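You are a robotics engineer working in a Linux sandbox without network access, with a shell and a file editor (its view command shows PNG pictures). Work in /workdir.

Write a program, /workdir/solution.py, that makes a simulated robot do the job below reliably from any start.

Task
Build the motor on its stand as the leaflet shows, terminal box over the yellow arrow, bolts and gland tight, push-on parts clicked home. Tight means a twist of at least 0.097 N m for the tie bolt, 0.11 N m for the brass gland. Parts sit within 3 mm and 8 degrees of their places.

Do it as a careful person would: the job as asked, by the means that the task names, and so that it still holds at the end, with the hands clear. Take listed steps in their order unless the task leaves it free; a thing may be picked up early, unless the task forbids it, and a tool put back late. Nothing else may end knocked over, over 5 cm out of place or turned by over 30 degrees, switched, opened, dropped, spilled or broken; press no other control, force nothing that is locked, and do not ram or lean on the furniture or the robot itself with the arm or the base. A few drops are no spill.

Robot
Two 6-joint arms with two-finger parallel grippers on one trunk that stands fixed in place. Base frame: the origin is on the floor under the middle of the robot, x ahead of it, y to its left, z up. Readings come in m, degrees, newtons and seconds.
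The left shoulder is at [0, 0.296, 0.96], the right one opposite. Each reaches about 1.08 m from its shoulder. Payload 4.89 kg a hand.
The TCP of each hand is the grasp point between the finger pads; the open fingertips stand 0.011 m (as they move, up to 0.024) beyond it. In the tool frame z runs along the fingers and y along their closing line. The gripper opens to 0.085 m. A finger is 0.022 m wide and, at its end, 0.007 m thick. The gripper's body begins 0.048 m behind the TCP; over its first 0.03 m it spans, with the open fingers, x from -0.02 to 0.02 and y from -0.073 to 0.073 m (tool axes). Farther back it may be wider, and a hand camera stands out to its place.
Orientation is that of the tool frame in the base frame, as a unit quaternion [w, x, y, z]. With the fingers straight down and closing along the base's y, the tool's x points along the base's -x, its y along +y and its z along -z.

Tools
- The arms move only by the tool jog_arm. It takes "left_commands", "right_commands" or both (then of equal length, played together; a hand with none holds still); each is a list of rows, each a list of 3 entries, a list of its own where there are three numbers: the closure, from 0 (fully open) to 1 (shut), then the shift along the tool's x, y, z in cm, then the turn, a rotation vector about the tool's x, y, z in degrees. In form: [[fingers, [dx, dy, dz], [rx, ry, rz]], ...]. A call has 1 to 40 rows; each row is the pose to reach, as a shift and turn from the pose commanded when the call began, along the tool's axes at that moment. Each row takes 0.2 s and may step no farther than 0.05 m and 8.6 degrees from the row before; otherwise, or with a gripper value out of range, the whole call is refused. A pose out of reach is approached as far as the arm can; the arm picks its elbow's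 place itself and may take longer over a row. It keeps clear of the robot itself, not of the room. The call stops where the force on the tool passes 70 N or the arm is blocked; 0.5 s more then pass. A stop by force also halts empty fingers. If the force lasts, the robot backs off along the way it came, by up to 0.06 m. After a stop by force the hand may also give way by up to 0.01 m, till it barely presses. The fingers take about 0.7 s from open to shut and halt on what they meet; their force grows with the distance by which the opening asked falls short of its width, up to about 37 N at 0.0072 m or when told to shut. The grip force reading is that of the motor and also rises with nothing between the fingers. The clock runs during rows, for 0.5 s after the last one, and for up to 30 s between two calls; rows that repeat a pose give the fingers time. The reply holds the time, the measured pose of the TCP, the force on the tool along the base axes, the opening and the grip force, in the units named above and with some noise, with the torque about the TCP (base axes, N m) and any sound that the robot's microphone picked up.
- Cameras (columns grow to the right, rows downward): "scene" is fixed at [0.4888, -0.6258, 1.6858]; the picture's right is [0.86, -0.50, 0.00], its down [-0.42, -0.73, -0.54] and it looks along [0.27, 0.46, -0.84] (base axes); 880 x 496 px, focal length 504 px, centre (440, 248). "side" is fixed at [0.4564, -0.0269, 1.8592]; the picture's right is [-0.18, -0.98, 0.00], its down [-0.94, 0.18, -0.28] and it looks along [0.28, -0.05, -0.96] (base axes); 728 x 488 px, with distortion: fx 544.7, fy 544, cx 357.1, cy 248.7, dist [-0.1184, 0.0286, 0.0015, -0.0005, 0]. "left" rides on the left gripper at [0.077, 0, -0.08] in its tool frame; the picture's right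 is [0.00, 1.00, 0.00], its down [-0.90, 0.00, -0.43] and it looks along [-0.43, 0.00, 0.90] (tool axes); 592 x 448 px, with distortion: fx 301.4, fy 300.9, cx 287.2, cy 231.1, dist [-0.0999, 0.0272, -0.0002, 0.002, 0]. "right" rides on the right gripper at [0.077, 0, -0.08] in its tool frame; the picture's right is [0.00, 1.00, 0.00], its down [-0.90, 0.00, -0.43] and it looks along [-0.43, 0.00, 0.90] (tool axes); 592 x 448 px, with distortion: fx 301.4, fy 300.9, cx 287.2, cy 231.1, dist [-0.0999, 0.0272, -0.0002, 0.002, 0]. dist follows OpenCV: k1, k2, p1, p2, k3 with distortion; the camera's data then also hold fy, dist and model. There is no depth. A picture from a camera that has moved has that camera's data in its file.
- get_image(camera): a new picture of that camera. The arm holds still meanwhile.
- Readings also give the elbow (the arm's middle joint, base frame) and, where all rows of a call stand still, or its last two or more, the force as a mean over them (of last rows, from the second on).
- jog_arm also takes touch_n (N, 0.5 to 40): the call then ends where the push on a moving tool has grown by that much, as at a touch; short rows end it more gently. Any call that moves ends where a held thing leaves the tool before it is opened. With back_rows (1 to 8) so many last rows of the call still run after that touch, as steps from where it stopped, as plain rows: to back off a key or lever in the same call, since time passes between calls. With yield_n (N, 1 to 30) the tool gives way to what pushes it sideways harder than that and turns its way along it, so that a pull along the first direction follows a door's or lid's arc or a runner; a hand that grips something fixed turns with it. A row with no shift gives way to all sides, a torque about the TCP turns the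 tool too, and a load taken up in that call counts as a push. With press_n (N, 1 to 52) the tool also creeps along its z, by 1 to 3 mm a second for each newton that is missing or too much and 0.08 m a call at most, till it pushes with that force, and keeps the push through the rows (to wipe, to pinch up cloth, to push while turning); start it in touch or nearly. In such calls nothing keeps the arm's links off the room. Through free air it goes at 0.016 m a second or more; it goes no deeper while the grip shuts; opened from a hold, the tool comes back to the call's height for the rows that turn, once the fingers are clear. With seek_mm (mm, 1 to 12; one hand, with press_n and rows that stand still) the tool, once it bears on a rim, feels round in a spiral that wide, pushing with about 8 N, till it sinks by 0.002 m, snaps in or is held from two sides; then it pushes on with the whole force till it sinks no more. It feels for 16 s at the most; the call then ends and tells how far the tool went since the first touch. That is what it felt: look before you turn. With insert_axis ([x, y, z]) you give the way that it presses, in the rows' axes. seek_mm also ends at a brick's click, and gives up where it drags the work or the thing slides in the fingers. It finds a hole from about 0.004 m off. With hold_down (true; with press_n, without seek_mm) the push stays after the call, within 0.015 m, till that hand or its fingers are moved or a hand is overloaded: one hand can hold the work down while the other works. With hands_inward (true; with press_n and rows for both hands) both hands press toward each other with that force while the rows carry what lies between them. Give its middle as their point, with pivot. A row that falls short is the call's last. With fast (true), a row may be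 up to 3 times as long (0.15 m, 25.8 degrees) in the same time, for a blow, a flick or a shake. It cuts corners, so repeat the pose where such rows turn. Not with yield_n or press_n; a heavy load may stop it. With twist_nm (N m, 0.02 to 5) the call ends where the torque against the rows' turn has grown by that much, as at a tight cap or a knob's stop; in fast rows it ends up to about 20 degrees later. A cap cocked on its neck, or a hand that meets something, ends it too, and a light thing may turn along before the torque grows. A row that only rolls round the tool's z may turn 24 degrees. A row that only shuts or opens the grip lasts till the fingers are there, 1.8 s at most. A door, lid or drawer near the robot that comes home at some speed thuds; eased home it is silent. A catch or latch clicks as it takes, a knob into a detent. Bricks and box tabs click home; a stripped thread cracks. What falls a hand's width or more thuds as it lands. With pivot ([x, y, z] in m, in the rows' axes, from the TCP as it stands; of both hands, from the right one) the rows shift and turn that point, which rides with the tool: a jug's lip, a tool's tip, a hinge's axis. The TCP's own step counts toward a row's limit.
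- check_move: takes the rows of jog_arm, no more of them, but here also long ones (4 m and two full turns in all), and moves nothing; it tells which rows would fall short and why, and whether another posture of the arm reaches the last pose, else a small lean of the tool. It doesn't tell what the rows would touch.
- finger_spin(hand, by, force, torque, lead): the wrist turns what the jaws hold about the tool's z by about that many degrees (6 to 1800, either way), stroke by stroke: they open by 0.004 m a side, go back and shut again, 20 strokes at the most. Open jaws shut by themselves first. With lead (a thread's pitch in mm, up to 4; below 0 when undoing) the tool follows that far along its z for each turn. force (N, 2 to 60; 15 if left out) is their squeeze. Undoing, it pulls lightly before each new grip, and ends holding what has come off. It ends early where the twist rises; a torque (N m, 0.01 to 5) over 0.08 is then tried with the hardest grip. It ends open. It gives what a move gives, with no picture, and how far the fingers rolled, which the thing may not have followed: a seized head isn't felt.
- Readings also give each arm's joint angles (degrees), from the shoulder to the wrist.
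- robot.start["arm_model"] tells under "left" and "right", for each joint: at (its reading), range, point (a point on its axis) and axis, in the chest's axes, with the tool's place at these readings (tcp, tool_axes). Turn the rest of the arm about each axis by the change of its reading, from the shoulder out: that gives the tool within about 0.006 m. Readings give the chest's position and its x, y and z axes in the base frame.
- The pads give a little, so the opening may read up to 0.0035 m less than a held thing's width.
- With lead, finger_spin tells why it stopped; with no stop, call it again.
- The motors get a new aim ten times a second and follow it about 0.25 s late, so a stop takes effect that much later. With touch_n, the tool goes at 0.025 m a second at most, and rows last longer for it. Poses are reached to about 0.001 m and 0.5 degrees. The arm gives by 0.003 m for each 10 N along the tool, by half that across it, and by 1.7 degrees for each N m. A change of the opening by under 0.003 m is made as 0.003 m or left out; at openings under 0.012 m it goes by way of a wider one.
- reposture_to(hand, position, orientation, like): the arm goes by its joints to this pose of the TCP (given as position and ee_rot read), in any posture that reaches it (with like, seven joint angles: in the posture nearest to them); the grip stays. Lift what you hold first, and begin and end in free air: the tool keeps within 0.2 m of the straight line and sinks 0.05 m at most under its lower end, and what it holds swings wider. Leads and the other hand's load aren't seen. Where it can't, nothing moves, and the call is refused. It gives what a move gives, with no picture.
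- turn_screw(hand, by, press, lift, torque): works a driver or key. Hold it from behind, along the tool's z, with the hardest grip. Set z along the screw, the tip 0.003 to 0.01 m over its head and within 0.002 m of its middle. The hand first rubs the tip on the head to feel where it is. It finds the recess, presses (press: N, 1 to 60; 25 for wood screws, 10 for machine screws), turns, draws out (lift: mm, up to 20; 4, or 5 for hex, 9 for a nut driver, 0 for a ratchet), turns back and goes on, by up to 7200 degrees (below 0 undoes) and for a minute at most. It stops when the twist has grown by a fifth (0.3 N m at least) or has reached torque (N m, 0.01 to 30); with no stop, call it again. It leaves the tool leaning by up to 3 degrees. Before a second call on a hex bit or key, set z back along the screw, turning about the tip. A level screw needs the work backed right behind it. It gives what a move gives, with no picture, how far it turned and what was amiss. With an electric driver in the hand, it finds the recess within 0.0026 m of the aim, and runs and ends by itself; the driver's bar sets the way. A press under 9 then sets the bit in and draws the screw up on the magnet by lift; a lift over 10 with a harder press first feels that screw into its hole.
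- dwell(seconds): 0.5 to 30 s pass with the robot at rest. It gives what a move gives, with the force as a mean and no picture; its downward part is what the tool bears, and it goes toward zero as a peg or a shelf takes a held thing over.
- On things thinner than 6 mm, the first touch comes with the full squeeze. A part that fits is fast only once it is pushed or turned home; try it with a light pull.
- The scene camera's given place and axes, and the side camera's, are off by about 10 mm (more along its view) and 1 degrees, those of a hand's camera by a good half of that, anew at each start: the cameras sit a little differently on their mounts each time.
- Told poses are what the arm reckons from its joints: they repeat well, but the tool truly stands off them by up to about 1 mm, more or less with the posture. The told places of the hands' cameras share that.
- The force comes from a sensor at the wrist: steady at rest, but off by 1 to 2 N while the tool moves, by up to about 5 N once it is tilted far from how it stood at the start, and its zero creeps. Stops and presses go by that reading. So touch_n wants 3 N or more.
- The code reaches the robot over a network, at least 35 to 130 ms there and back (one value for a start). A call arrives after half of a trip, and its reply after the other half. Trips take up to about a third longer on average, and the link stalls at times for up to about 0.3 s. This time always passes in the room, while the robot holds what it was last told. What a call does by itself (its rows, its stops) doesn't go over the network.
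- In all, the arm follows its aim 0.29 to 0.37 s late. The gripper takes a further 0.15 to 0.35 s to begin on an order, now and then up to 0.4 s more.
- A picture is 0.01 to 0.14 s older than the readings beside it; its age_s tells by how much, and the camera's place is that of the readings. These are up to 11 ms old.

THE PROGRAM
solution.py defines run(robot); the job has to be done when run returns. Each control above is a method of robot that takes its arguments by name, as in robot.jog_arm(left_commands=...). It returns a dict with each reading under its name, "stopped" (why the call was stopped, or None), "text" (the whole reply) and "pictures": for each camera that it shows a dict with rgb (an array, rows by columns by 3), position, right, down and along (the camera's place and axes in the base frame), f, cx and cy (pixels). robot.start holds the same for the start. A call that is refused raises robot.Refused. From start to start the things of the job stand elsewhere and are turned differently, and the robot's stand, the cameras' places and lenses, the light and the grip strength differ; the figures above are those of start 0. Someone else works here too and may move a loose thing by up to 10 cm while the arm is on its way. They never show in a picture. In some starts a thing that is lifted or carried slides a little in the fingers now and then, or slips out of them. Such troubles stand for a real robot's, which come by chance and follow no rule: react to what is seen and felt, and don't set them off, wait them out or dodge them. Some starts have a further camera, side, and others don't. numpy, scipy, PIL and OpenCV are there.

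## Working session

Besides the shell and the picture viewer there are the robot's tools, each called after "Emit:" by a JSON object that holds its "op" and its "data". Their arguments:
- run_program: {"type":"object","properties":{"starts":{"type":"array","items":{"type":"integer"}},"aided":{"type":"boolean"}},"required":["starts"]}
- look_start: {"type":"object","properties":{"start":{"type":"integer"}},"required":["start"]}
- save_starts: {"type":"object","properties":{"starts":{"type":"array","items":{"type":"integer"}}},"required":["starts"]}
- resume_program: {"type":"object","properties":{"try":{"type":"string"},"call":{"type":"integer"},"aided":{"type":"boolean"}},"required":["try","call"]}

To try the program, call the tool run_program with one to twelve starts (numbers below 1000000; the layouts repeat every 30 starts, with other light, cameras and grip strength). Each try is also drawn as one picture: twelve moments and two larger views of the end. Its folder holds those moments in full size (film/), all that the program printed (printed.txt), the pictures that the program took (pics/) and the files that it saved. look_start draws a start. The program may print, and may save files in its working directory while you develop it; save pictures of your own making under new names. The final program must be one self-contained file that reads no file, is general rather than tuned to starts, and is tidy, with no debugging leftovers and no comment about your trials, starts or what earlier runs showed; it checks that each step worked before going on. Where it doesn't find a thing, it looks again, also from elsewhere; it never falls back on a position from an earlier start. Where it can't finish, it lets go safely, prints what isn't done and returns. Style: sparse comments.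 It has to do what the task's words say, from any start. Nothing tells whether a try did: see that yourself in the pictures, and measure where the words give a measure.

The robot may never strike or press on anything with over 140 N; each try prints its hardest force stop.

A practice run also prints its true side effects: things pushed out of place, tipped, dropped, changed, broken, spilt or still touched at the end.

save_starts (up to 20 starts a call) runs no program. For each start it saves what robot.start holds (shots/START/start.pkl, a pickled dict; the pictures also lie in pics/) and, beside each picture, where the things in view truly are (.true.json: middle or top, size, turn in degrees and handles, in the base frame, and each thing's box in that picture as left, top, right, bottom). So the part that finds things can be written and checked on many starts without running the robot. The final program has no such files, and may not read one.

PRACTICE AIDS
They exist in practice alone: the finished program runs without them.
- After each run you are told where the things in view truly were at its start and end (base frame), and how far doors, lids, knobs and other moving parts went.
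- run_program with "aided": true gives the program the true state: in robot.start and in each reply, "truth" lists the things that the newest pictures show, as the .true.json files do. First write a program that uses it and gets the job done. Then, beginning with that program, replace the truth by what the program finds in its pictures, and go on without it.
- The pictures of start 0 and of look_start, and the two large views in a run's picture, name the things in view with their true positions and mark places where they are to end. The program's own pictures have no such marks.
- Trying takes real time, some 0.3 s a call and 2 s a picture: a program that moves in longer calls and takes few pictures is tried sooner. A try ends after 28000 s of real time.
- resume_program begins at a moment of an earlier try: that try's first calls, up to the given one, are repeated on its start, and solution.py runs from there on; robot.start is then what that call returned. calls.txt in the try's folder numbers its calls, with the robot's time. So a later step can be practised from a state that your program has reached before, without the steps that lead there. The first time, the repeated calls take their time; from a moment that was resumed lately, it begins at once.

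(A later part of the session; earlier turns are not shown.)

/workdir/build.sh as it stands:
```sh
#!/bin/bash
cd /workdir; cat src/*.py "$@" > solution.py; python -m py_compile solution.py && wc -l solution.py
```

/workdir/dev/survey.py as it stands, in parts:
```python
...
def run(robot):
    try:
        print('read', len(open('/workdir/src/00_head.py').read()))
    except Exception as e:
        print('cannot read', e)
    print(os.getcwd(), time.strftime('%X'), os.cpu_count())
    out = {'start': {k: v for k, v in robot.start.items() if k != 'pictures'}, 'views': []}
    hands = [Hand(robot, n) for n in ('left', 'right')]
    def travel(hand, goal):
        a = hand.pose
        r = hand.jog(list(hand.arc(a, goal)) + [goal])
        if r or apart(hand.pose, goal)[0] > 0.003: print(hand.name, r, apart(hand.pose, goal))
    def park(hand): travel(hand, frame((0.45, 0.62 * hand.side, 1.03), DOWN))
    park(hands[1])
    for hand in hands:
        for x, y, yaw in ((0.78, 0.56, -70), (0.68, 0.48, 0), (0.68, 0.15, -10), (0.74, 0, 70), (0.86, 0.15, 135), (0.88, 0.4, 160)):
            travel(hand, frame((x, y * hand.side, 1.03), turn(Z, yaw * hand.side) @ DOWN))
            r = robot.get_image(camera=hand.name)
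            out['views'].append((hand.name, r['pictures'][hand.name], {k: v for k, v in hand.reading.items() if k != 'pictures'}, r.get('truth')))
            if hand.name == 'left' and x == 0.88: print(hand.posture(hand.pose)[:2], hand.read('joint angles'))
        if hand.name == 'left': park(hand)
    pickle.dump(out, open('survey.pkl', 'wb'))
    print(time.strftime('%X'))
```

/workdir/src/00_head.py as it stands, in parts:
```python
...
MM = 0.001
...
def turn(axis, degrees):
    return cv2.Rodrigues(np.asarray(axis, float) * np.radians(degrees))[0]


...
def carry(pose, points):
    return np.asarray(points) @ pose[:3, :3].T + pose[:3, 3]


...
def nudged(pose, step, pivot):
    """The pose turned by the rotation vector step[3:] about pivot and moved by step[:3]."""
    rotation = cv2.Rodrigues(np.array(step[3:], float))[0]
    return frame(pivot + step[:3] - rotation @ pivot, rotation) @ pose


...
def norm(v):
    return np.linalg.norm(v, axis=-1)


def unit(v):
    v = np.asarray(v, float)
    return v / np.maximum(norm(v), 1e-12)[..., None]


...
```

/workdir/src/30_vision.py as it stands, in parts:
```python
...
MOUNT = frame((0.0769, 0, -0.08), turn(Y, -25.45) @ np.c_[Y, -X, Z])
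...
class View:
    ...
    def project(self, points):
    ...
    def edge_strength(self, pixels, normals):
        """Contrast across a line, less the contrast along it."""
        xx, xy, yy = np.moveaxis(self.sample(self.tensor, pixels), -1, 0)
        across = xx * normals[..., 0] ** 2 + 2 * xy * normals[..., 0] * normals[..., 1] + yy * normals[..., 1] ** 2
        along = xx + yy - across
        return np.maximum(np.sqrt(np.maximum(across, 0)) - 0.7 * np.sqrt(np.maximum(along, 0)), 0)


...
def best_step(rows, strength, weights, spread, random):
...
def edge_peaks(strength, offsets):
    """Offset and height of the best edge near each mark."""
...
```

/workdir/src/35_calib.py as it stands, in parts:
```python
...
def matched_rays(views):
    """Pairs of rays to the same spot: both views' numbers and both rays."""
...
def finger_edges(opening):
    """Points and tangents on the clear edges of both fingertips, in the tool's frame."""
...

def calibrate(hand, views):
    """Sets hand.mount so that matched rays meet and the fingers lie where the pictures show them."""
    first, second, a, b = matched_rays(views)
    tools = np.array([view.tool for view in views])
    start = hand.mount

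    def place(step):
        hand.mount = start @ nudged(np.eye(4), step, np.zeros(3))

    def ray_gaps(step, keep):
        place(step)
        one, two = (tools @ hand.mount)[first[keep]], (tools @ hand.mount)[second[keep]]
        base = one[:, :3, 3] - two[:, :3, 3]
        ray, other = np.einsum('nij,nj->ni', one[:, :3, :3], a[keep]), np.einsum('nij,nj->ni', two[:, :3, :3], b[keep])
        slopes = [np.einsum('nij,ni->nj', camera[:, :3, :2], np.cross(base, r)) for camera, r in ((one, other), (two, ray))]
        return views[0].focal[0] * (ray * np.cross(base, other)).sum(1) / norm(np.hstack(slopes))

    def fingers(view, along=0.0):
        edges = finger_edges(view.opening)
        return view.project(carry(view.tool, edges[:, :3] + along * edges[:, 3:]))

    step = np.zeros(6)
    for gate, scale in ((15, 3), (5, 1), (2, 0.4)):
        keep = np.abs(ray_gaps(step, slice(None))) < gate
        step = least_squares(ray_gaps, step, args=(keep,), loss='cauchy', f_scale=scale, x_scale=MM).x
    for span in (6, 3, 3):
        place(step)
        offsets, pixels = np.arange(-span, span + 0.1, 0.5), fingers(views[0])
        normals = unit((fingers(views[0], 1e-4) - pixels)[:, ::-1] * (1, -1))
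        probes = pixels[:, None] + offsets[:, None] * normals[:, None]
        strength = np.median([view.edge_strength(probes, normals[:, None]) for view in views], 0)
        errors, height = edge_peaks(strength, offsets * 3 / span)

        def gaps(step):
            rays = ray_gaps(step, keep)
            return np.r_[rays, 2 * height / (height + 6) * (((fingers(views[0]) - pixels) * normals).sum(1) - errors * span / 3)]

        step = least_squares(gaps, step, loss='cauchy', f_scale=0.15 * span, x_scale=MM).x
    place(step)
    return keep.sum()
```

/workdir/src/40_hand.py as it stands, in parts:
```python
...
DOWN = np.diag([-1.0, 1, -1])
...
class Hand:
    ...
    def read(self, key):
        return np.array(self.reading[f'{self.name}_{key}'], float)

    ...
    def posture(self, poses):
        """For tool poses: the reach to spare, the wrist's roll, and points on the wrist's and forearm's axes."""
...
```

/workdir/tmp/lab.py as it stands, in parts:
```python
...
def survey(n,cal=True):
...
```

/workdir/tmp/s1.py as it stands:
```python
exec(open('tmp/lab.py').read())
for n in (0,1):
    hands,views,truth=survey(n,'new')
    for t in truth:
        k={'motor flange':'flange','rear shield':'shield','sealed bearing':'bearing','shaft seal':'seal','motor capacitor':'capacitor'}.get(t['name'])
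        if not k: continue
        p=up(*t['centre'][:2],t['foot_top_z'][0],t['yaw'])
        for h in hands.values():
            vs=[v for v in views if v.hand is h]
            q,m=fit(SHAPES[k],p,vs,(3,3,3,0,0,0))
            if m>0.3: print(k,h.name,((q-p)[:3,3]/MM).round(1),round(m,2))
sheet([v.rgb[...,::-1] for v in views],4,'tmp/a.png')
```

View /workdir/tmp/a.png

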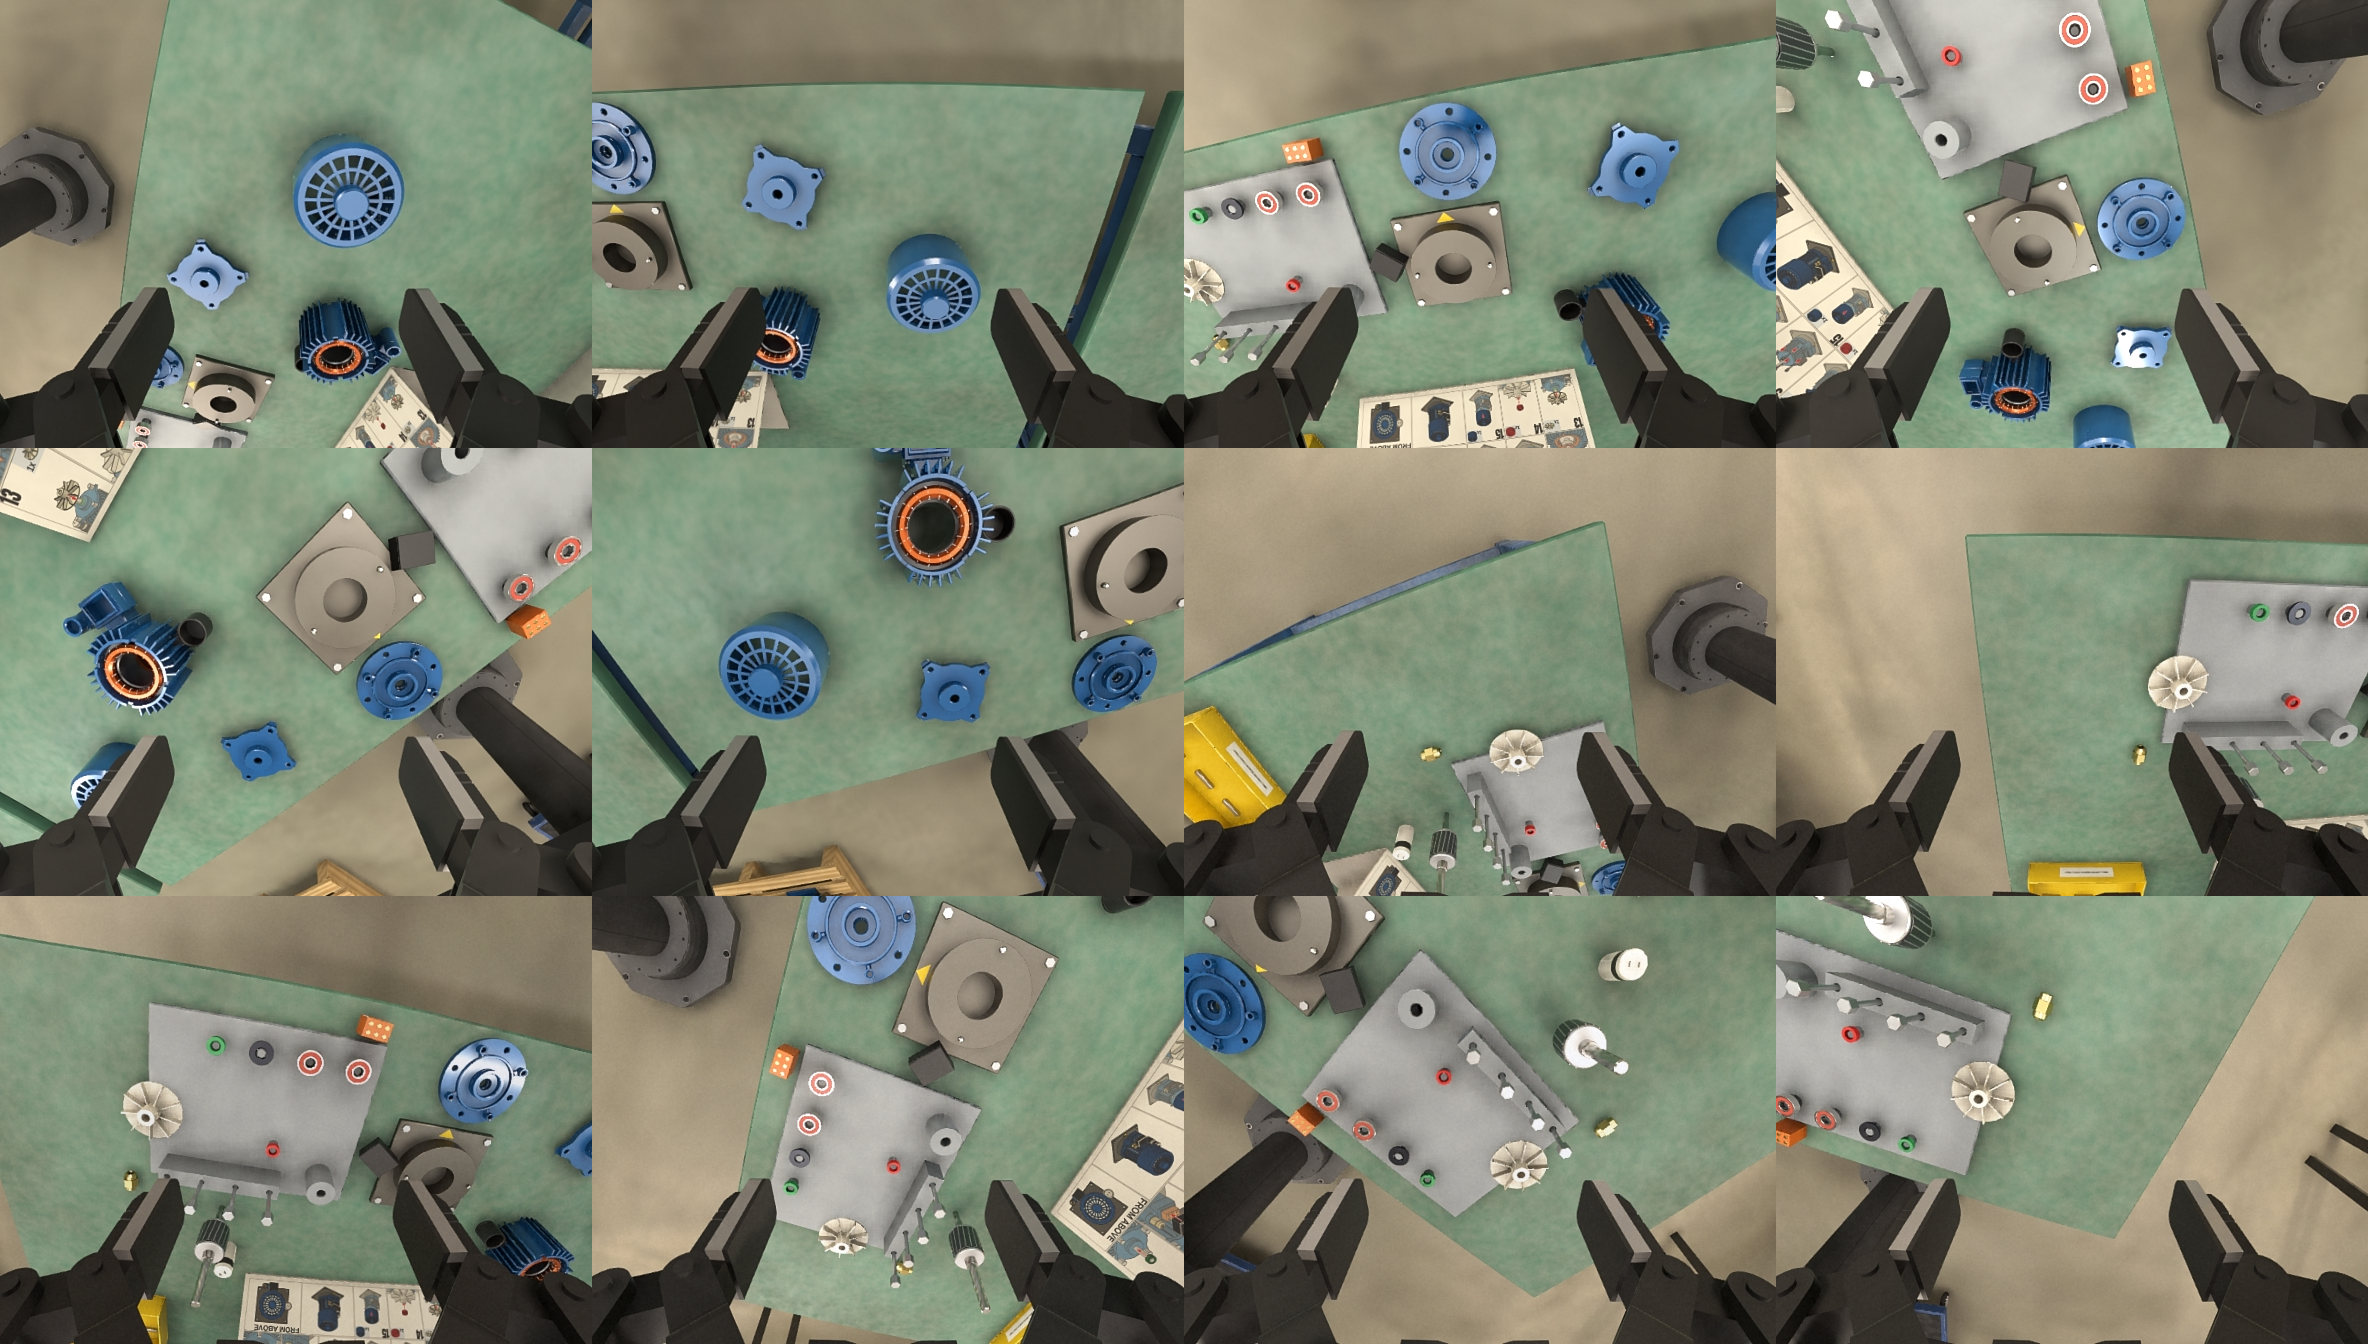

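```bash
cd /workdir && python - <<'E'
s=open('src/35_calib.py').read()
a=s.index("def calibrate(")
s=s[:a]+'''def calibrate(hand, views):
    """Sets hand.mount so that matched rays meet and the fingers lie where the pictures show them."""
    first, second, a, b = matched_rays(views)
    tools, edges = np.array([view.tool for view in views]), finger_edges(views[0].opening)
    spread = np.repeat([6 * MM, 0.012], 3)

    def place(step):
        hand.mount = MOUNT @ nudged(np.eye(4), step, np.zeros(3))

    def ray_gaps(step, keep):
        place(step)
        one, two = (tools @ hand.mount)[first[keep]], (tools @ hand.mount)[second[keep]]
        base = one[:, :3, 3] - two[:, :3, 3]
        ray, other = np.einsum('nij,nj->ni', one[:, :3, :3], a[keep]), np.einsum('nij,nj->ni', two[:, :3, :3], b[keep])
        slopes = [np.einsum('nij,ni->nj', camera[:, :3, :2], np.cross(base, r)) for camera, r in ((one, other), (two, ray))]
        return views[0].focal[0] * (ray * np.cross(base, other)).sum(1) / norm(np.hstack(slopes))

    def fingers(step, along=0.0):
        place(step)
        return views[0].project(carry(views[0].tool, edges[:, :3] + along * edges[:, 3:]))

    def finger_strength(step, span):
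        offsets, pixels = np.arange(-span, span + 0.1, 0.5), fingers(step)
        normals = unit((fingers(step, 1e-4) - pixels)[:, ::-1] * (1, -1))
        probes = pixels[:, None] + offsets[:, None] * normals[:, None]
        return pixels, normals, offsets, np.median([view.edge_strength(probes, normals[:, None]) for view in views], 0)

    def solve(gaps, step, scale):
        return least_squares(lambda s: np.r_[gaps(s), 0.3 * s / spread], step, loss='cauchy', f_scale=scale, x_scale=MM).x

    step = np.zeros(6)
    for gate, scale in ((15, 3), (5, 1), (2, 0.4)):
        keep = np.abs(ray_gaps(step, slice(None))) < gate
        step = solve(lambda s: ray_gaps(s, keep), step, scale)
    for reach, span in ((12, 60), (4, 20), (1, 6)):
        pixels, normals, _, strength = finger_strength(step, span)
        rows = np.array([((fingers(step + 1e-4 * axis) - pixels) * normals).sum(1) / 1e-4 for axis in np.eye(6)]).T
        step += best_step(rows, strength, np.ones(len(rows)), np.repeat([reach * MM, 0], 3), np.random.default_rng(0))
    for _ in range(2):
        pixels, normals, offsets, strength = finger_strength(step, 3)
        errors, height = edge_peaks(strength, offsets)
        trust = 2 * height / (height + 6)
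        step = solve(lambda s: np.r_[ray_gaps(s, keep), trust * (((fingers(s) - pixels) * normals).sum(1) - errors)], step, 0.4)
    place(step)
    return keep.sum(), np.median(np.abs(errors)), np.median(np.abs(ray_gaps(step, keep)))
'''
open('src/35_calib.py','w').write(s)
s=open('dev/survey.py').read()
s=s.replace("for x, y, yaw in ((0.78, 0.56, -70), (0.68, 0.48, 0), (0.68, 0.15, -10), (0.74, 0, 70), (0.86, 0.15, 135), (0.88, 0.4, 160)):","for x, y, yaw, pitch in ((0.8, 0.54, -70, 0), (0.78, 0.4, 0, 0), (0.76, 0.12, -10, 0), (0.8, 0.02, 70, 0), (0.9, 0.12, 135, 12), (0.93, 0.4, 160, 15)):")
s=s.replace("turn(Z, yaw * hand.side) @ DOWN","turn(Y, -pitch) @ turn(Z, yaw * hand.side) @ DOWN")
s=s[:s.index("    try:")]+s[s.index("    out = {"):]
s=s.replace("            if hand.name == 'left' and x == 0.88: print(hand.posture(hand.pose)[:2], hand.read('joint angles'))\n","").replace("    print(time.strftime('%X'))\n","")
open('dev/survey.py','w').write(s)
E
python tmp/s1.py; ./build.sh dev/survey.py
```

```text
0 left (np.int64(278), np.float64(0.07201953509277877), np.float64(0.2477444567306894)) [-1.  -2.8 -4.5] [-0.16  0.44  0.15] bias [-0.1 -0.6  0.3] [0.1  0.1  0.07] 1.3
0 right (np.int64(195), np.float64(0.06635519296257766), np.float64(0.42220596661650117)) [-4.6 -4.5 -0.5] [-0.24  0.12 -0.17] bias [0.4 0.1 1.6] [0.13 0.14 0.11] 1.3
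flange left [-0.5  0.  -2.3] 0.8
flange right [0.1 0.3 0.8] 0.84
shield left [-0.3  0.4 -0.3] 0.86
shield right [0.7 0.9 1.9] 0.87
bearing left [-0.2  1.1 -0.6] 0.85
bearing right [0.4 0.9 0.6] 0.84
bearing left [-0.1  0.4 -0.6] 0.89
bearing right [0.4 0.  0.6] 0.82
seal right [0.8 0.3 0.2] 0.86
capacitor right [1.  0.3 0.4] 0.87
1 left (np.int64(248), np.float64(0.13172715195611895), np.float64(0.26156701892318435)) [1.3 2.3 6.5] [-0.07 -0.36 -0.09] bias [0.1 0.3 0.2] [0.2  0.12 0.11] 1.0
1 right (np.int64(158), np.float64(0.11133812166464302), np.float64(0.3349982451954421)) [-1.1  1.9 -2.3] [-0.36  0.23 -0.38] bias [-0.3 -0.   1.1] [0.16 0.16 0.11] 0.7
flange left [ 0.4 -0.1 -0.7] 0.82
flange right [-0.1 -0.5 -1.1] 0.85
shield left [ 0.2 -0.7  0.2] 0.88
shield right [ 0.  -0.2 -0.3] 0.96
bearing left [ 0.2 -0.4 -0.4] 0.88
bearing right [-0.1 -0.9 -0.2] 0.78
bearing left [ 0.2 -0.4 -0.6] 0.87
bearing right [-0.1 -0.7 -0.3] 0.82
seal left [ 0.4 -0.1  0. ] 0.84
seal right [-0.2 -0.6 -0.3] 0.88
capacitor left [-0.4  0.1  1.1] 0.61
capacitor right [-0.1 -0.4 -0.3] 0.89
718 solution.py
```

Emit:
{"op": "run_program", "data": {"starts": [0,1,3,6,8,9,11,16,19,22,24,25], "aided": true}}

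```text
start 0: the program ran to its end; ended at 51 s after 27 calls; force stops 0; side effects: none; picture: runs/007_start0/film.png
truly, at the start (base frame, m): motor flange middle [0.966, 0.023, 0.735], turned 176.0 degrees; stator frame middle [0.918, 0.201, 0.765], turned 170.0 degrees; rear shield middle [0.751, 0.278, 0.738], turned 91.0 degrees; small rotor middle [0.706, -0.012, 0.813], turned -164.0 degrees; sealed bearing middle [0.663, -0.154, 0.752], turned -86.0 degrees; sealed bearing middle [0.667, -0.213, 0.752], turned -86.0 degrees; preload washer middle [0.671, -0.273, 0.749], turned -86.0 degrees; shaft seal middle [0.674, -0.328, 0.751], turned -86.0 degrees; motor capacitor middle [0.87, -0.503, 0.753], turned 171.0 degrees; terminal block middle [0.927, -0.397, 0.736], turned 101.0 degrees; tie bolt middle [0.853, -0.221, 0.784], turned -86.0 degrees; tie bolt middle [0.856, -0.269, 0.784], turned -86.0 degrees; tie bolt middle [0.859, -0.317, 0.784], turned -86.0 degrees; tie bolt middle [0.862, -0.365, 0.784], turned -86.0 degrees; brass gland middle [0.756, -0.091, 0.735], turned -121.0 degrees; terminal box lid middle [0.977, -0.155, 0.736], turned -5.0 degrees
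truly, at the end (base frame, m): motor flange middle [0.966, 0.023, 0.735], turned 176.0 degrees; stator frame middle [0.918, 0.201, 0.765], turned 170.0 degrees; rear shield middle [0.751, 0.278, 0.738], turned 91.0 degrees; small rotor middle [0.706, -0.012, 0.813], turned -164.0 degrees; sealed bearing middle [0.663, -0.154, 0.752], turned -86.0 degrees; sealed bearing middle [0.667, -0.213, 0.752], turned -86.0 degrees; preload washer middle [0.671, -0.273, 0.749], turned -86.0 degrees; shaft seal middle [0.674, -0.328, 0.751], turned -86.0 degrees; motor capacitor middle [0.87, -0.503, 0.753], turned 171.0 degrees; terminal block middle [0.927, -0.397, 0.736], turned 101.0 degrees; tie bolt middle [0.853, -0.221, 0.784], turned -86.0 degrees; tie bolt middle [0.856, -0.269, 0.784], turned -86.0 degrees; tie bolt middle [0.859, -0.317, 0.784], turned -86.0 degrees; tie bolt middle [0.862, -0.365, 0.784], turned -86.0 degrees; brass gland middle [0.756, -0.091, 0.735], turned -121.0 degrees; terminal box lid middle [0.977, -0.155, 0.736], turned -5.0 degrees

start 1: the program ran to its end; ended at 50 s after 27 calls; force stops 0; side effects: none; picture: runs/007_start1/film.png
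truly, at the start (base frame, m): motor flange middle [0.672, 0.12, 0.735], turned 76.0 degrees; stator frame middle [0.958, 0.301, 0.765], turned 74.0 degrees; rear shield middle [0.728, 0.35, 0.738], turned -23.0 degrees; small rotor middle [0.954, -0.21, 0.813], turned 19.0 degrees; sealed bearing middle [0.685, -0.06, 0.752], turned -90.0 degrees; sealed bearing middle [0.685, -0.12, 0.752], turned -90.0 degrees; preload washer middle [0.685, -0.18, 0.749], turned -90.0 degrees; shaft seal middle [0.685, -0.235, 0.751], turned -90.0 degrees; motor capacitor middle [1.046, -0.192, 0.753], turned 134.0 degrees; terminal block middle [0.632, -0.052, 0.742], turned -94.0 degrees; tie bolt middle [0.87, -0.14, 0.784], turned -90.0 degrees; tie bolt middle [0.87, -0.188, 0.784], turned -90.0 degrees; tie bolt middle [0.87, -0.236, 0.784], turned -90.0 degrees; tie bolt middle [0.87, -0.284, 0.784], turned -90.0 degrees; brass gland middle [0.921, -0.357, 0.735], turned -92.0 degrees; terminal box lid middle [0.805, 0.008, 0.742], turned 55.0 degrees
truly, at the end (base frame, m): motor flange middle [0.672, 0.12, 0.735], turned 76.0 degrees; stator frame middle [0.958, 0.301, 0.765], turned 74.0 degrees; rear shield middle [0.728, 0.35, 0.738], turned -23.0 degrees; small rotor middle [0.954, -0.21, 0.813], turned 19.0 degrees; sealed bearing middle [0.685, -0.06, 0.752], turned -90.0 degrees; sealed bearing middle [0.685, -0.12, 0.752], turned -90.0 degrees; preload washer middle [0.685, -0.18, 0.749], turned -90.0 degrees; shaft seal middle [0.685, -0.235, 0.751], turned -90.0 degrees; motor capacitor middle [1.046, -0.192, 0.753], turned 134.0 degrees; terminal block middle [0.632, -0.052, 0.742], turned -94.0 degrees; tie bolt middle [0.87, -0.14, 0.784], turned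 -90.0 degrees; tie bolt middle [0.87, -0.188, 0.784], turned -90.0 degrees; tie bolt middle [0.87, -0.236, 0.784], turned -90.0 degrees; tie bolt middle [0.87, -0.284, 0.784], turned -90.0 degrees; brass gland middle [0.921, -0.357, 0.735], turned -92.0 degrees; terminal box lid middle [0.805, 0.008, 0.742], turned 55.0 degrees

start 3: the program ran to its end; ended at 50 s after 27 calls; force stops 0; side effects: none; picture: runs/007_start3/film.png
truly, at the start (base frame, m): motor flange middle [0.712, 0.381, 0.735], turned 75.0 degrees; stator frame middle [0.921, 0.39, 0.765], turned 64.0 degrees; rear shield middle [0.73, 0.551, 0.738], turned 65.0 degrees; small rotor middle [0.622, 0.06, 0.813], turned -159.0 degrees; sealed bearing middle [0.685, 0.04, 0.752], turned -90.0 degrees; sealed bearing middle [0.685, -0.02, 0.752], turned -90.0 degrees; preload washer middle [0.685, -0.08, 0.749], turned -90.0 degrees; shaft seal middle [0.685, -0.135, 0.751], turned -90.0 degrees; motor capacitor middle [0.762, -0.343, 0.753], turned 150.0 degrees; terminal block middle [0.625, -0.152, 0.742], turned -173.0 degrees; tie bolt middle [0.87, -0.04, 0.784], turned -90.0 degrees; tie bolt middle [0.87, -0.088, 0.784], turned -90.0 degrees; tie bolt middle [0.87, -0.136, 0.784], turned -90.0 degrees; tie bolt middle [0.87, -0.184, 0.784], turned -90.0 degrees; brass gland middle [0.785, 0.111, 0.735], turned -110.0 degrees; terminal box lid middle [1.008, -0.187, 0.736], turned -166.0 degrees
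truly, at the end (base frame, m): motor flange middle [0.712, 0.381, 0.735], turned 75.0 degrees; stator frame middle [0.921, 0.39, 0.765], turned 64.0 degrees; rear shield middle [0.73, 0.551, 0.738], turned 65.0 degrees; small rotor middle [0.622, 0.06, 0.813], turned -159.0 degrees; sealed bearing middle [0.685, 0.04, 0.752], turned -90.0 degrees; sealed bearing middle [0.685, -0.02, 0.752], turned -90.0 degrees; preload washer middle [0.685, -0.08, 0.749], turned -90.0 degrees; shaft seal middle [0.685, -0.135, 0.751], turned -90.0 degrees; motor capacitor middle [0.762, -0.343, 0.753], turned 150.0 degrees; terminal block middle [0.625, -0.152, 0.742], turned -173.0 degrees; tie bolt middle [0.87, -0.04, 0.784], turned -90.0 degrees; tie bolt middle [0.87, -0.088, 0.784], turned -90.0 degrees; tie bolt middle [0.87, -0.136, 0.784], turned -90.0 degrees; tie bolt middle [0.87, -0.184, 0.784], turned -90.0 degrees; brass gland middle [0.785, 0.111, 0.735], turned -110.0 degrees; terminal box lid middle [1.008, -0.187, 0.736], turned -166.0 degrees

start 6: the program ran to its end; ended at 51 s after 27 calls; force stops 0; side effects: none; picture: runs/007_start6/film.png
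truly, at the start (base frame, m): motor flange middle [0.758, 0.344, 0.735], turned -66.0 degrees; stator frame middle [0.944, 0.305, 0.765], turned 169.0 degrees; rear shield middle [0.753, 0.527, 0.738], turned -42.0 degrees; small rotor middle [0.754, 0.005, 0.747], turned 93.0 degrees; sealed bearing middle [0.673, -0.068, 0.752], turned -88.0 degrees; sealed bearing middle [0.675, -0.128, 0.752], turned -88.0 degrees; preload washer middle [0.676, -0.188, 0.749], turned -88.0 degrees; shaft seal middle [0.678, -0.243, 0.751], turned -88.0 degrees; motor capacitor middle [0.937, -0.299, 0.74], turned 87.0 degrees; terminal block middle [0.783, 0.224, 0.742], turned 69.0 degrees; tie bolt middle [0.86, -0.142, 0.784], turned -88.0 degrees; tie bolt middle [0.862, -0.19, 0.784], turned -88.0 degrees; tie bolt middle [0.863, -0.238, 0.784], turned -88.0 degrees; tie bolt middle [0.865, -0.286, 0.784], turned -88.0 degrees; brass gland middle [0.932, -0.33, 0.735], turned 76.0 degrees; terminal box lid middle [0.701, 0.162, 0.736], turned 41.0 degrees
truly, at the end (base frame, m): motor flange middle [0.758, 0.344, 0.735], turned -66.0 degrees; stator frame middle [0.944, 0.305, 0.765], turned 169.0 degrees; rear shield middle [0.753, 0.527, 0.738], turned -42.0 degrees; small rotor middle [0.754, 0.005, 0.747], turned 93.0 degrees; sealed bearing middle [0.673, -0.068, 0.752], turned -88.0 degrees; sealed bearing middle [0.675, -0.128, 0.752], turned -88.0 degrees; preload washer middle [0.676, -0.188, 0.749], turned -88.0 degrees; shaft seal middle [0.678, -0.243, 0.751], turned -88.0 degrees; motor capacitor middle [0.937, -0.299, 0.74], turned 87.0 degrees; terminal block middle [0.783, 0.224, 0.742], turned 69.0 degrees; tie bolt middle [0.86, -0.142, 0.784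], turned -88.0 degrees; tie bolt middle [0.862, -0.19, 0.784], turned -88.0 degrees; tie bolt middle [0.863, -0.238, 0.784], turned -88.0 degrees; tie bolt middle [0.865, -0.286, 0.784], turned -88.0 degrees; brass gland middle [0.932, -0.33, 0.735], turned 76.0 degrees; terminal box lid middle [0.701, 0.162, 0.736], turned 41.0 degrees

start 8: the program ran to its end; ended at 51 s after 27 calls; force stops 0; side effects: none; picture: runs/007_start8/film.png
truly, at the start (base frame, m): motor flange middle [0.735, 0.31, 0.735], turned -77.0 degrees; stator frame middle [0.921, 0.285, 0.765], turned 16.0 degrees; rear shield middle [0.791, 0.502, 0.738], turned 26.0 degrees; small rotor middle [0.952, 0.095, 0.813], turned -31.0 degrees; sealed bearing middle [0.657, -0.031, 0.752], turned -90.0 degrees; sealed bearing middle [0.657, -0.091, 0.752], turned -90.0 degrees; preload washer middle [0.657, -0.151, 0.749], turned -90.0 degrees; shaft seal middle [0.658, -0.206, 0.751], turned -90.0 degrees; motor capacitor middle [0.625, 0.1, 0.753], turned 27.0 degrees; terminal block middle [0.893, -0.064, 0.746], turned -24.0 degrees; tie bolt middle [0.842, -0.111, 0.784], turned -90.0 degrees; tie bolt middle [0.843, -0.159, 0.784], turned -90.0 degrees; tie bolt middle [0.843, -0.207, 0.784], turned -90.0 degrees; tie bolt middle [0.843, -0.255, 0.784], turned -90.0 degrees; brass gland middle [0.74, 0.015, 0.736], turned -97.0 degrees; terminal box lid middle [0.958, -0.016, 0.736], turned 169.0 degrees
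truly, at the end (base frame, m): motor flange middle [0.735, 0.31, 0.735], turned -77.0 degrees; stator frame middle [0.921, 0.285, 0.765], turned 16.0 degrees; rear shield middle [0.791, 0.502, 0.738], turned 26.0 degrees; small rotor middle [0.952, 0.095, 0.813], turned -31.0 degrees; sealed bearing middle [0.657, -0.031, 0.752], turned -90.0 degrees; sealed bearing middle [0.657, -0.091, 0.752], turned -90.0 degrees; preload washer middle [0.657, -0.151, 0.749], turned -90.0 degrees; shaft seal middle [0.658, -0.206, 0.751], turned -90.0 degrees; motor capacitor middle [0.625, 0.1, 0.753], turned 27.0 degrees; terminal block middle [0.893, -0.064, 0.746], turned -24.0 degrees; tie bolt middle [0.842, -0.111, 0.784], turned -90.0 degrees; tie bolt middle [0.843, -0.159, 0.784], turned -90.0 degrees; tie bolt middle [0.843, -0.207, 0.784], turned -90.0 degrees; tie bolt middle [0.843, -0.255, 0.784], turned -90.0 degrees; brass gland middle [0.74, 0.015, 0.736], turned -97.0 degrees; terminal box lid middle [0.958, -0.016, 0.736], turned 169.0 degrees

start 9: the program ran to its end; ended at 51 s after 27 calls; force stops 0; side effects: none; picture: runs/007_start9/film.png
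truly, at the start (base frame, m): motor flange middle [0.734, 0.299, 0.735], turned -150.0 degrees; stator frame middle [0.912, 0.304, 0.765], turned 6.0 degrees; rear shield middle [0.669, 0.531, 0.738], turned -126.0 degrees; small rotor middle [0.911, 0.135, 0.813], turned 100.0 degrees; sealed bearing middle [0.682, -0.06, 0.752], turned -87.0 degrees; sealed bearing middle [0.685, -0.12, 0.752], turned -87.0 degrees; preload washer middle [0.688, -0.18, 0.749], turned -87.0 degrees; shaft seal middle [0.691, -0.235, 0.751], turned -87.0 degrees; motor capacitor middle [0.962, 0.031, 0.753], turned -58.0 degrees; terminal block middle [0.659, 0.079, 0.742], turned -21.0 degrees; tie bolt middle [0.871, -0.13, 0.784], turned -87.0 degrees; tie bolt middle [0.873, -0.178, 0.784], turned -87.0 degrees; tie bolt middle [0.876, -0.226, 0.784], turned -87.0 degrees; tie bolt middle [0.878, -0.274, 0.784], turned -87.0 degrees; brass gland middle [0.955, -0.232, 0.735], turned 5.0 degrees; terminal box lid middle [0.737, 0.004, 0.741], turned 55.0 degrees
truly, at the end (base frame, m): motor flange middle [0.734, 0.299, 0.735], turned -150.0 degrees; stator frame middle [0.912, 0.304, 0.765], turned 6.0 degrees; rear shield middle [0.669, 0.531, 0.738], turned -126.0 degrees; small rotor middle [0.911, 0.135, 0.813], turned 100.0 degrees; sealed bearing middle [0.682, -0.06, 0.752], turned -87.0 degrees; sealed bearing middle [0.685, -0.12, 0.752], turned -87.0 degrees; preload washer middle [0.688, -0.18, 0.749], turned -87.0 degrees; shaft seal middle [0.691, -0.235, 0.751], turned -87.0 degrees; motor capacitor middle [0.962, 0.031, 0.753], turned -58.0 degrees; terminal block middle [0.659, 0.079, 0.742], turned -21.0 degrees; tie bolt middle [0.871, -0.13, 0.784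], turned -87.0 degrees; tie bolt middle [0.873, -0.178, 0.784], turned -87.0 degrees; tie bolt middle [0.876, -0.226, 0.784], turned -87.0 degrees; tie bolt middle [0.878, -0.274, 0.784], turned -87.0 degrees; brass gland middle [0.955, -0.232, 0.735], turned 5.0 degrees; terminal box lid middle [0.737, 0.004, 0.741], turned 55.0 degrees

start 11: the program ran to its end; ended at 49 s after 27 calls; force stops 0; side effects: none; picture: runs/007_start11/film.png
truly, at the start (base frame, m): motor flange middle [0.681, 0.143, 0.735], turned 4.0 degrees; stator frame middle [0.84, 0.319, 0.765], turned 82.0 degrees; rear shield middle [0.712, 0.518, 0.738], turned -65.0 degrees; small rotor middle [0.918, -0.282, 0.813], turned 83.0 degrees; sealed bearing middle [0.686, -0.048, 0.752], turned -89.0 degrees; sealed bearing middle [0.687, -0.108, 0.752], turned -89.0 degrees; preload washer middle [0.687, -0.168, 0.749], turned -89.0 degrees; shaft seal middle [0.688, -0.223, 0.751], turned -89.0 degrees; motor capacitor middle [0.868, 0.016, 0.747], turned -169.0 degrees; terminal block middle [0.631, -0.043, 0.746], turned -176.0 degrees; tie bolt middle [0.872, -0.126, 0.784], turned -89.0 degrees; tie bolt middle [0.873, -0.174, 0.784], turned -89.0 degrees; tie bolt middle [0.873, -0.222, 0.784], turned -89.0 degrees; tie bolt middle [0.874, -0.27, 0.784], turned -89.0 degrees; brass gland middle [0.749, 0.009, 0.735], turned -131.0 degrees; terminal box lid middle [0.927, -0.205, 0.741], turned -50.0 degrees
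truly, at the end (base frame, m): motor flange middle [0.681, 0.143, 0.735], turned 4.0 degrees; stator frame middle [0.84, 0.319, 0.765], turned 82.0 degrees; rear shield middle [0.712, 0.518, 0.738], turned -65.0 degrees; small rotor middle [0.918, -0.282, 0.813], turned 83.0 degrees; sealed bearing middle [0.686, -0.048, 0.752], turned -89.0 degrees; sealed bearing middle [0.687, -0.108, 0.752], turned -89.0 degrees; preload washer middle [0.687, -0.168, 0.749], turned -89.0 degrees; shaft seal middle [0.688, -0.223, 0.751], turned -89.0 degrees; motor capacitor middle [0.868, 0.016, 0.747], turned -169.0 degrees; terminal block middle [0.631, -0.043, 0.746], turned -176.0 degrees; tie bolt middle [0.872, -0.126, 0.784], turned -89.0 degrees; tie bolt middle [0.873, -0.174, 0.784], turned -89.0 degrees; tie bolt middle [0.873, -0.222, 0.784], turned -89.0 degrees; tie bolt middle [0.874, -0.27, 0.784], turned -89.0 degrees; brass gland middle [0.749, 0.009, 0.735], turned -131.0 degrees; terminal box lid middle [0.927, -0.205, 0.741], turned -50.0 degrees

start 16: the program ran to its end; ended at 50 s after 27 calls; force stops 0; side effects: none; picture: runs/007_start16/film.png
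truly, at the start (base frame, m): motor flange middle [0.714, 0.311, 0.735], turned -79.0 degrees; stator frame middle [0.935, 0.304, 0.765], turned 6.0 degrees; rear shield middle [0.72, 0.489, 0.738], turned -140.0 degrees; small rotor middle [0.701, 0.123, 0.813], turned -158.0 degrees; sealed bearing middle [0.653, -0.094, 0.752], turned -90.0 degrees; sealed bearing middle [0.654, -0.154, 0.752], turned -90.0 degrees; preload washer middle [0.654, -0.214, 0.749], turned -90.0 degrees; shaft seal middle [0.655, -0.269, 0.751], turned -90.0 degrees; motor capacitor middle [1.022, 0.048, 0.753], turned -59.0 degrees; terminal block middle [0.8, -0.07, 0.752], turned 177.0 degrees; tie bolt middle [0.839, -0.173, 0.784], turned -90.0 degrees; tie bolt middle [0.839, -0.221, 0.784], turned -90.0 degrees; tie bolt middle [0.84, -0.269, 0.784], turned -90.0 degrees; tie bolt middle [0.84, -0.317, 0.784], turned -90.0 degrees; brass gland middle [0.785, -0.279, 0.745], turned 56.0 degrees; terminal box lid middle [0.881, -0.089, 0.742], turned -179.0 degrees
truly, at the end (base frame, m): motor flange middle [0.714, 0.311, 0.735], turned -79.0 degrees; stator frame middle [0.935, 0.304, 0.765], turned 6.0 degrees; rear shield middle [0.72, 0.489, 0.738], turned -140.0 degrees; small rotor middle [0.701, 0.123, 0.813], turned -158.0 degrees; sealed bearing middle [0.653, -0.094, 0.752], turned -90.0 degrees; sealed bearing middle [0.654, -0.154, 0.752], turned -90.0 degrees; preload washer middle [0.654, -0.214, 0.749], turned -90.0 degrees; shaft seal middle [0.655, -0.269, 0.751], turned -90.0 degrees; motor capacitor middle [1.022, 0.048, 0.753], turned -59.0 degrees; terminal block middle [0.8, -0.07, 0.752], turned 177.0 degrees; tie bolt middle [0.839, -0.173, 0.784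], turned -90.0 degrees; tie bolt middle [0.839, -0.221, 0.784], turned -90.0 degrees; tie bolt middle [0.84, -0.269, 0.784], turned -90.0 degrees; tie bolt middle [0.84, -0.317, 0.784], turned -90.0 degrees; brass gland middle [0.785, -0.279, 0.745], turned 56.0 degrees; terminal box lid middle [0.881, -0.089, 0.742], turned -179.0 degrees

start 19: the program ran to its end; ended at 50 s after 27 calls; force stops 0; side effects: none; picture: runs/007_start19/film.png
truly, at the start (base frame, m): motor flange middle [0.725, 0.383, 0.735], turned -37.0 degrees; stator frame middle [0.944, 0.279, 0.765], turned 36.0 degrees; rear shield middle [0.756, 0.583, 0.738], turned 27.0 degrees; small rotor middle [0.69, 0.168, 0.813], turned 147.0 degrees; sealed bearing middle [0.725, 0.002, 0.752], turned -93.0 degrees; sealed bearing middle [0.722, -0.058, 0.752], turned -93.0 degrees; preload washer middle [0.719, -0.118, 0.749], turned -93.0 degrees; shaft seal middle [0.716, -0.172, 0.751], turned -93.0 degrees; motor capacitor middle [0.981, -0.295, 0.753], turned -137.0 degrees; terminal block middle [0.761, 0.163, 0.736], turned 114.0 degrees; tie bolt middle [0.906, -0.087, 0.784], turned -93.0 degrees; tie bolt middle [0.903, -0.135, 0.784], turned -93.0 degrees; tie bolt middle [0.901, -0.183, 0.784], turned -93.0 degrees; tie bolt middle [0.899, -0.23, 0.784], turned -93.0 degrees; brass gland middle [0.766, 0.08, 0.735], turned 111.0 degrees; terminal box lid middle [0.978, -0.127, 0.736], turned -103.0 degrees
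truly, at the end (base frame, m): motor flange middle [0.725, 0.383, 0.735], turned -37.0 degrees; stator frame middle [0.944, 0.279, 0.765], turned 36.0 degrees; rear shield middle [0.756, 0.583, 0.738], turned 27.0 degrees; small rotor middle [0.69, 0.168, 0.813], turned 147.0 degrees; sealed bearing middle [0.725, 0.002, 0.752], turned -93.0 degrees; sealed bearing middle [0.722, -0.058, 0.752], turned -93.0 degrees; preload washer middle [0.719, -0.118, 0.749], turned -93.0 degrees; shaft seal middle [0.716, -0.172, 0.751], turned -93.0 degrees; motor capacitor middle [0.981, -0.295, 0.753], turned -137.0 degrees; terminal block middle [0.761, 0.163, 0.736], turned 114.0 degrees; tie bolt middle [0.906, -0.087, 0.784], turned -93.0 degrees; tie bolt middle [0.903, -0.135, 0.784], turned -93.0 degrees; tie bolt middle [0.901, -0.183, 0.784], turned -93.0 degrees; tie bolt middle [0.899, -0.23, 0.784], turned -93.0 degrees; brass gland middle [0.766, 0.08, 0.735], turned 111.0 degrees; terminal box lid middle [0.978, -0.127, 0.736], turned -103.0 degrees

start 22: the program ran to its end; ended at 51 s after 27 calls; force stops 0; side effects: none; picture: runs/007_start22/film.png
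truly, at the start (base frame, m): motor flange middle [0.721, 0.395, 0.735], turned 168.0 degrees; stator frame middle [0.958, 0.339, 0.765], turned -20.0 degrees; rear shield middle [0.717, 0.645, 0.738], turned -109.0 degrees; small rotor middle [0.683, 0.117, 0.747], turned -143.0 degrees; sealed bearing middle [0.684, 0.039, 0.752], turned -91.0 degrees; sealed bearing middle [0.685, -0.02, 0.752], turned -90.0 degrees; preload washer middle [0.685, -0.08, 0.749], turned -90.0 degrees; shaft seal middle [0.685, -0.135, 0.751], turned -90.0 degrees; motor capacitor middle [0.818, -0.098, 0.763], turned -118.0 degrees; terminal block middle [0.618, -0.141, 0.742], turned -112.0 degrees; tie bolt middle [0.87, -0.04, 0.784], turned -90.0 degrees; tie bolt middle [0.87, -0.088, 0.784], turned -90.0 degrees; tie bolt middle [0.87, -0.136, 0.784], turned -90.0 degrees; tie bolt middle [0.87, -0.184, 0.784], turned -90.0 degrees; brass gland middle [0.614, -0.254, 0.735], turned -150.0 degrees; terminal box lid middle [0.734, 0.248, 0.743], turned 154.0 degrees
truly, at the end (base frame, m): motor flange middle [0.721, 0.395, 0.735], turned 168.0 degrees; stator frame middle [0.958, 0.339, 0.765], turned -20.0 degrees; rear shield middle [0.717, 0.645, 0.738], turned -109.0 degrees; small rotor middle [0.683, 0.117, 0.747], turned -143.0 degrees; sealed bearing middle [0.684, 0.039, 0.752], turned -91.0 degrees; sealed bearing middle [0.685, -0.02, 0.752], turned -90.0 degrees; preload washer middle [0.685, -0.08, 0.749], turned -90.0 degrees; shaft seal middle [0.685, -0.135, 0.751], turned -90.0 degrees; motor capacitor middle [0.818, -0.098, 0.763], turned -118.0 degrees; terminal block middle [0.618, -0.141, 0.742], turned -112.0 degrees; tie bolt middle [0.87, -0.04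, 0.784], turned -90.0 degrees; tie bolt middle [0.87, -0.088, 0.784], turned -90.0 degrees; tie bolt middle [0.87, -0.136, 0.784], turned -90.0 degrees; tie bolt middle [0.87, -0.184, 0.784], turned -90.0 degrees; brass gland middle [0.614, -0.254, 0.735], turned -150.0 degrees; terminal box lid middle [0.734, 0.248, 0.743], turned 154.0 degrees

start 24: the program ran to its end; ended at 53 s after 27 calls; force stops 0; side effects: none; picture: runs/007_start24/film.png
truly, at the start (base frame, m): motor flange middle [0.752, 0.218, 0.735], turned 161.0 degrees; stator frame middle [0.935, 0.318, 0.765], turned 93.0 degrees; rear shield middle [0.762, 0.441, 0.738], turned 123.0 degrees; small rotor middle [0.831, -0.216, 0.757], turned -168.0 degrees; sealed bearing middle [0.735, -0.06, 0.752], turned -90.0 degrees; sealed bearing middle [0.735, -0.12, 0.752], turned -90.0 degrees; preload washer middle [0.735, -0.18, 0.749], turned -90.0 degrees; shaft seal middle [0.735, -0.235, 0.751], turned -90.0 degrees; motor capacitor middle [1.026, -0.075, 0.753], turned -54.0 degrees; terminal block middle [0.984, -0.069, 0.736], turned -84.0 degrees; tie bolt middle [0.92, -0.14, 0.784], turned -90.0 degrees; tie bolt middle [0.92, -0.188, 0.784], turned -90.0 degrees; tie bolt middle [0.92, -0.236, 0.784], turned -90.0 degrees; tie bolt middle [0.92, -0.284, 0.784], turned -90.0 degrees; brass gland middle [0.668, -0.05, 0.735], turned -95.0 degrees; terminal box lid middle [0.74, 0.034, 0.736], turned 36.0 degrees
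truly, at the end (base frame, m): motor flange middle [0.752, 0.218, 0.735], turned 161.0 degrees; stator frame middle [0.935, 0.318, 0.765], turned 93.0 degrees; rear shield middle [0.762, 0.441, 0.738], turned 123.0 degrees; small rotor middle [0.831, -0.216, 0.757], turned -168.0 degrees; sealed bearing middle [0.735, -0.06, 0.752], turned -90.0 degrees; sealed bearing middle [0.735, -0.12, 0.752], turned -90.0 degrees; preload washer middle [0.735, -0.18, 0.749], turned -90.0 degrees; shaft seal middle [0.735, -0.235, 0.751], turned -90.0 degrees; motor capacitor middle [1.026, -0.075, 0.753], turned -54.0 degrees; terminal block middle [0.984, -0.069, 0.736], turned -84.0 degrees; tie bolt middle [0.92, -0.14, 0.784], turned -90.0 degrees; tie bolt middle [0.92, -0.188, 0.784], turned -90.0 degrees; tie bolt middle [0.92, -0.236, 0.784], turned -90.0 degrees; tie bolt middle [0.92, -0.284, 0.784], turned -90.0 degrees; brass gland middle [0.668, -0.05, 0.735], turned -95.0 degrees; terminal box lid middle [0.74, 0.034, 0.736], turned 36.0 degrees

start 25: the program ran to its end; ended at 50 s after 27 calls; force stops 0; side effects: none; picture: runs/007_start25/film.png
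truly, at the start (base frame, m): motor flange middle [0.682, 0.307, 0.735], turned -93.0 degrees; stator frame middle [0.878, 0.306, 0.765], turned 36.0 degrees; rear shield middle [0.711, 0.507, 0.738], turned 77.0 degrees; small rotor middle [0.655, 0.063, 0.813], turned 92.0 degrees; sealed bearing middle [0.683, -0.074, 0.752], turned -91.0 degrees; sealed bearing middle [0.682, -0.134, 0.752], turned -91.0 degrees; preload washer middle [0.681, -0.194, 0.749], turned -91.0 degrees; shaft seal middle [0.679, -0.249, 0.751], turned -91.0 degrees; motor capacitor middle [0.757, 0.06, 0.763], turned -77.0 degrees; terminal block middle [0.705, 0.004, 0.742], turned -171.0 degrees; tie bolt middle [0.866, -0.158, 0.784], turned -91.0 degrees; tie bolt middle [0.865, -0.206, 0.784], turned -91.0 degrees; tie bolt middle [0.864, -0.254, 0.784], turned -91.0 degrees; tie bolt middle [0.863, -0.302, 0.784], turned -91.0 degrees; brass gland middle [0.626, -0.134, 0.735], turned 108.0 degrees; terminal box lid middle [0.706, 0.145, 0.736], turned 176.0 degrees
truly, at the end (base frame, m): motor flange middle [0.682, 0.307, 0.735], turned -93.0 degrees; stator frame middle [0.878, 0.306, 0.765], turned 36.0 degrees; rear shield middle [0.711, 0.507, 0.738], turned 77.0 degrees; small rotor middle [0.655, 0.063, 0.813], turned 92.0 degrees; sealed bearing middle [0.683, -0.074, 0.752], turned -91.0 degrees; sealed bearing middle [0.682, -0.134, 0.752], turned -91.0 degrees; preload washer middle [0.681, -0.194, 0.749], turned -91.0 degrees; shaft seal middle [0.679, -0.249, 0.751], turned -91.0 degrees; motor capacitor middle [0.757, 0.06, 0.763], turned -77.0 degrees; terminal block middle [0.705, 0.004, 0.742], turned -171.0 degrees; tie bolt middle [0.866, -0.158,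 0.784], turned -91.0 degrees; tie bolt middle [0.865, -0.206, 0.784], turned -91.0 degrees; tie bolt middle [0.864, -0.254, 0.784], turned -91.0 degrees; tie bolt middle [0.863, -0.302, 0.784], turned -91.0 degrees; brass gland middle [0.626, -0.134, 0.735], turned 108.0 degrees; terminal box lid middle [0.706, 0.145, 0.736], turned 176.0 degrees
```

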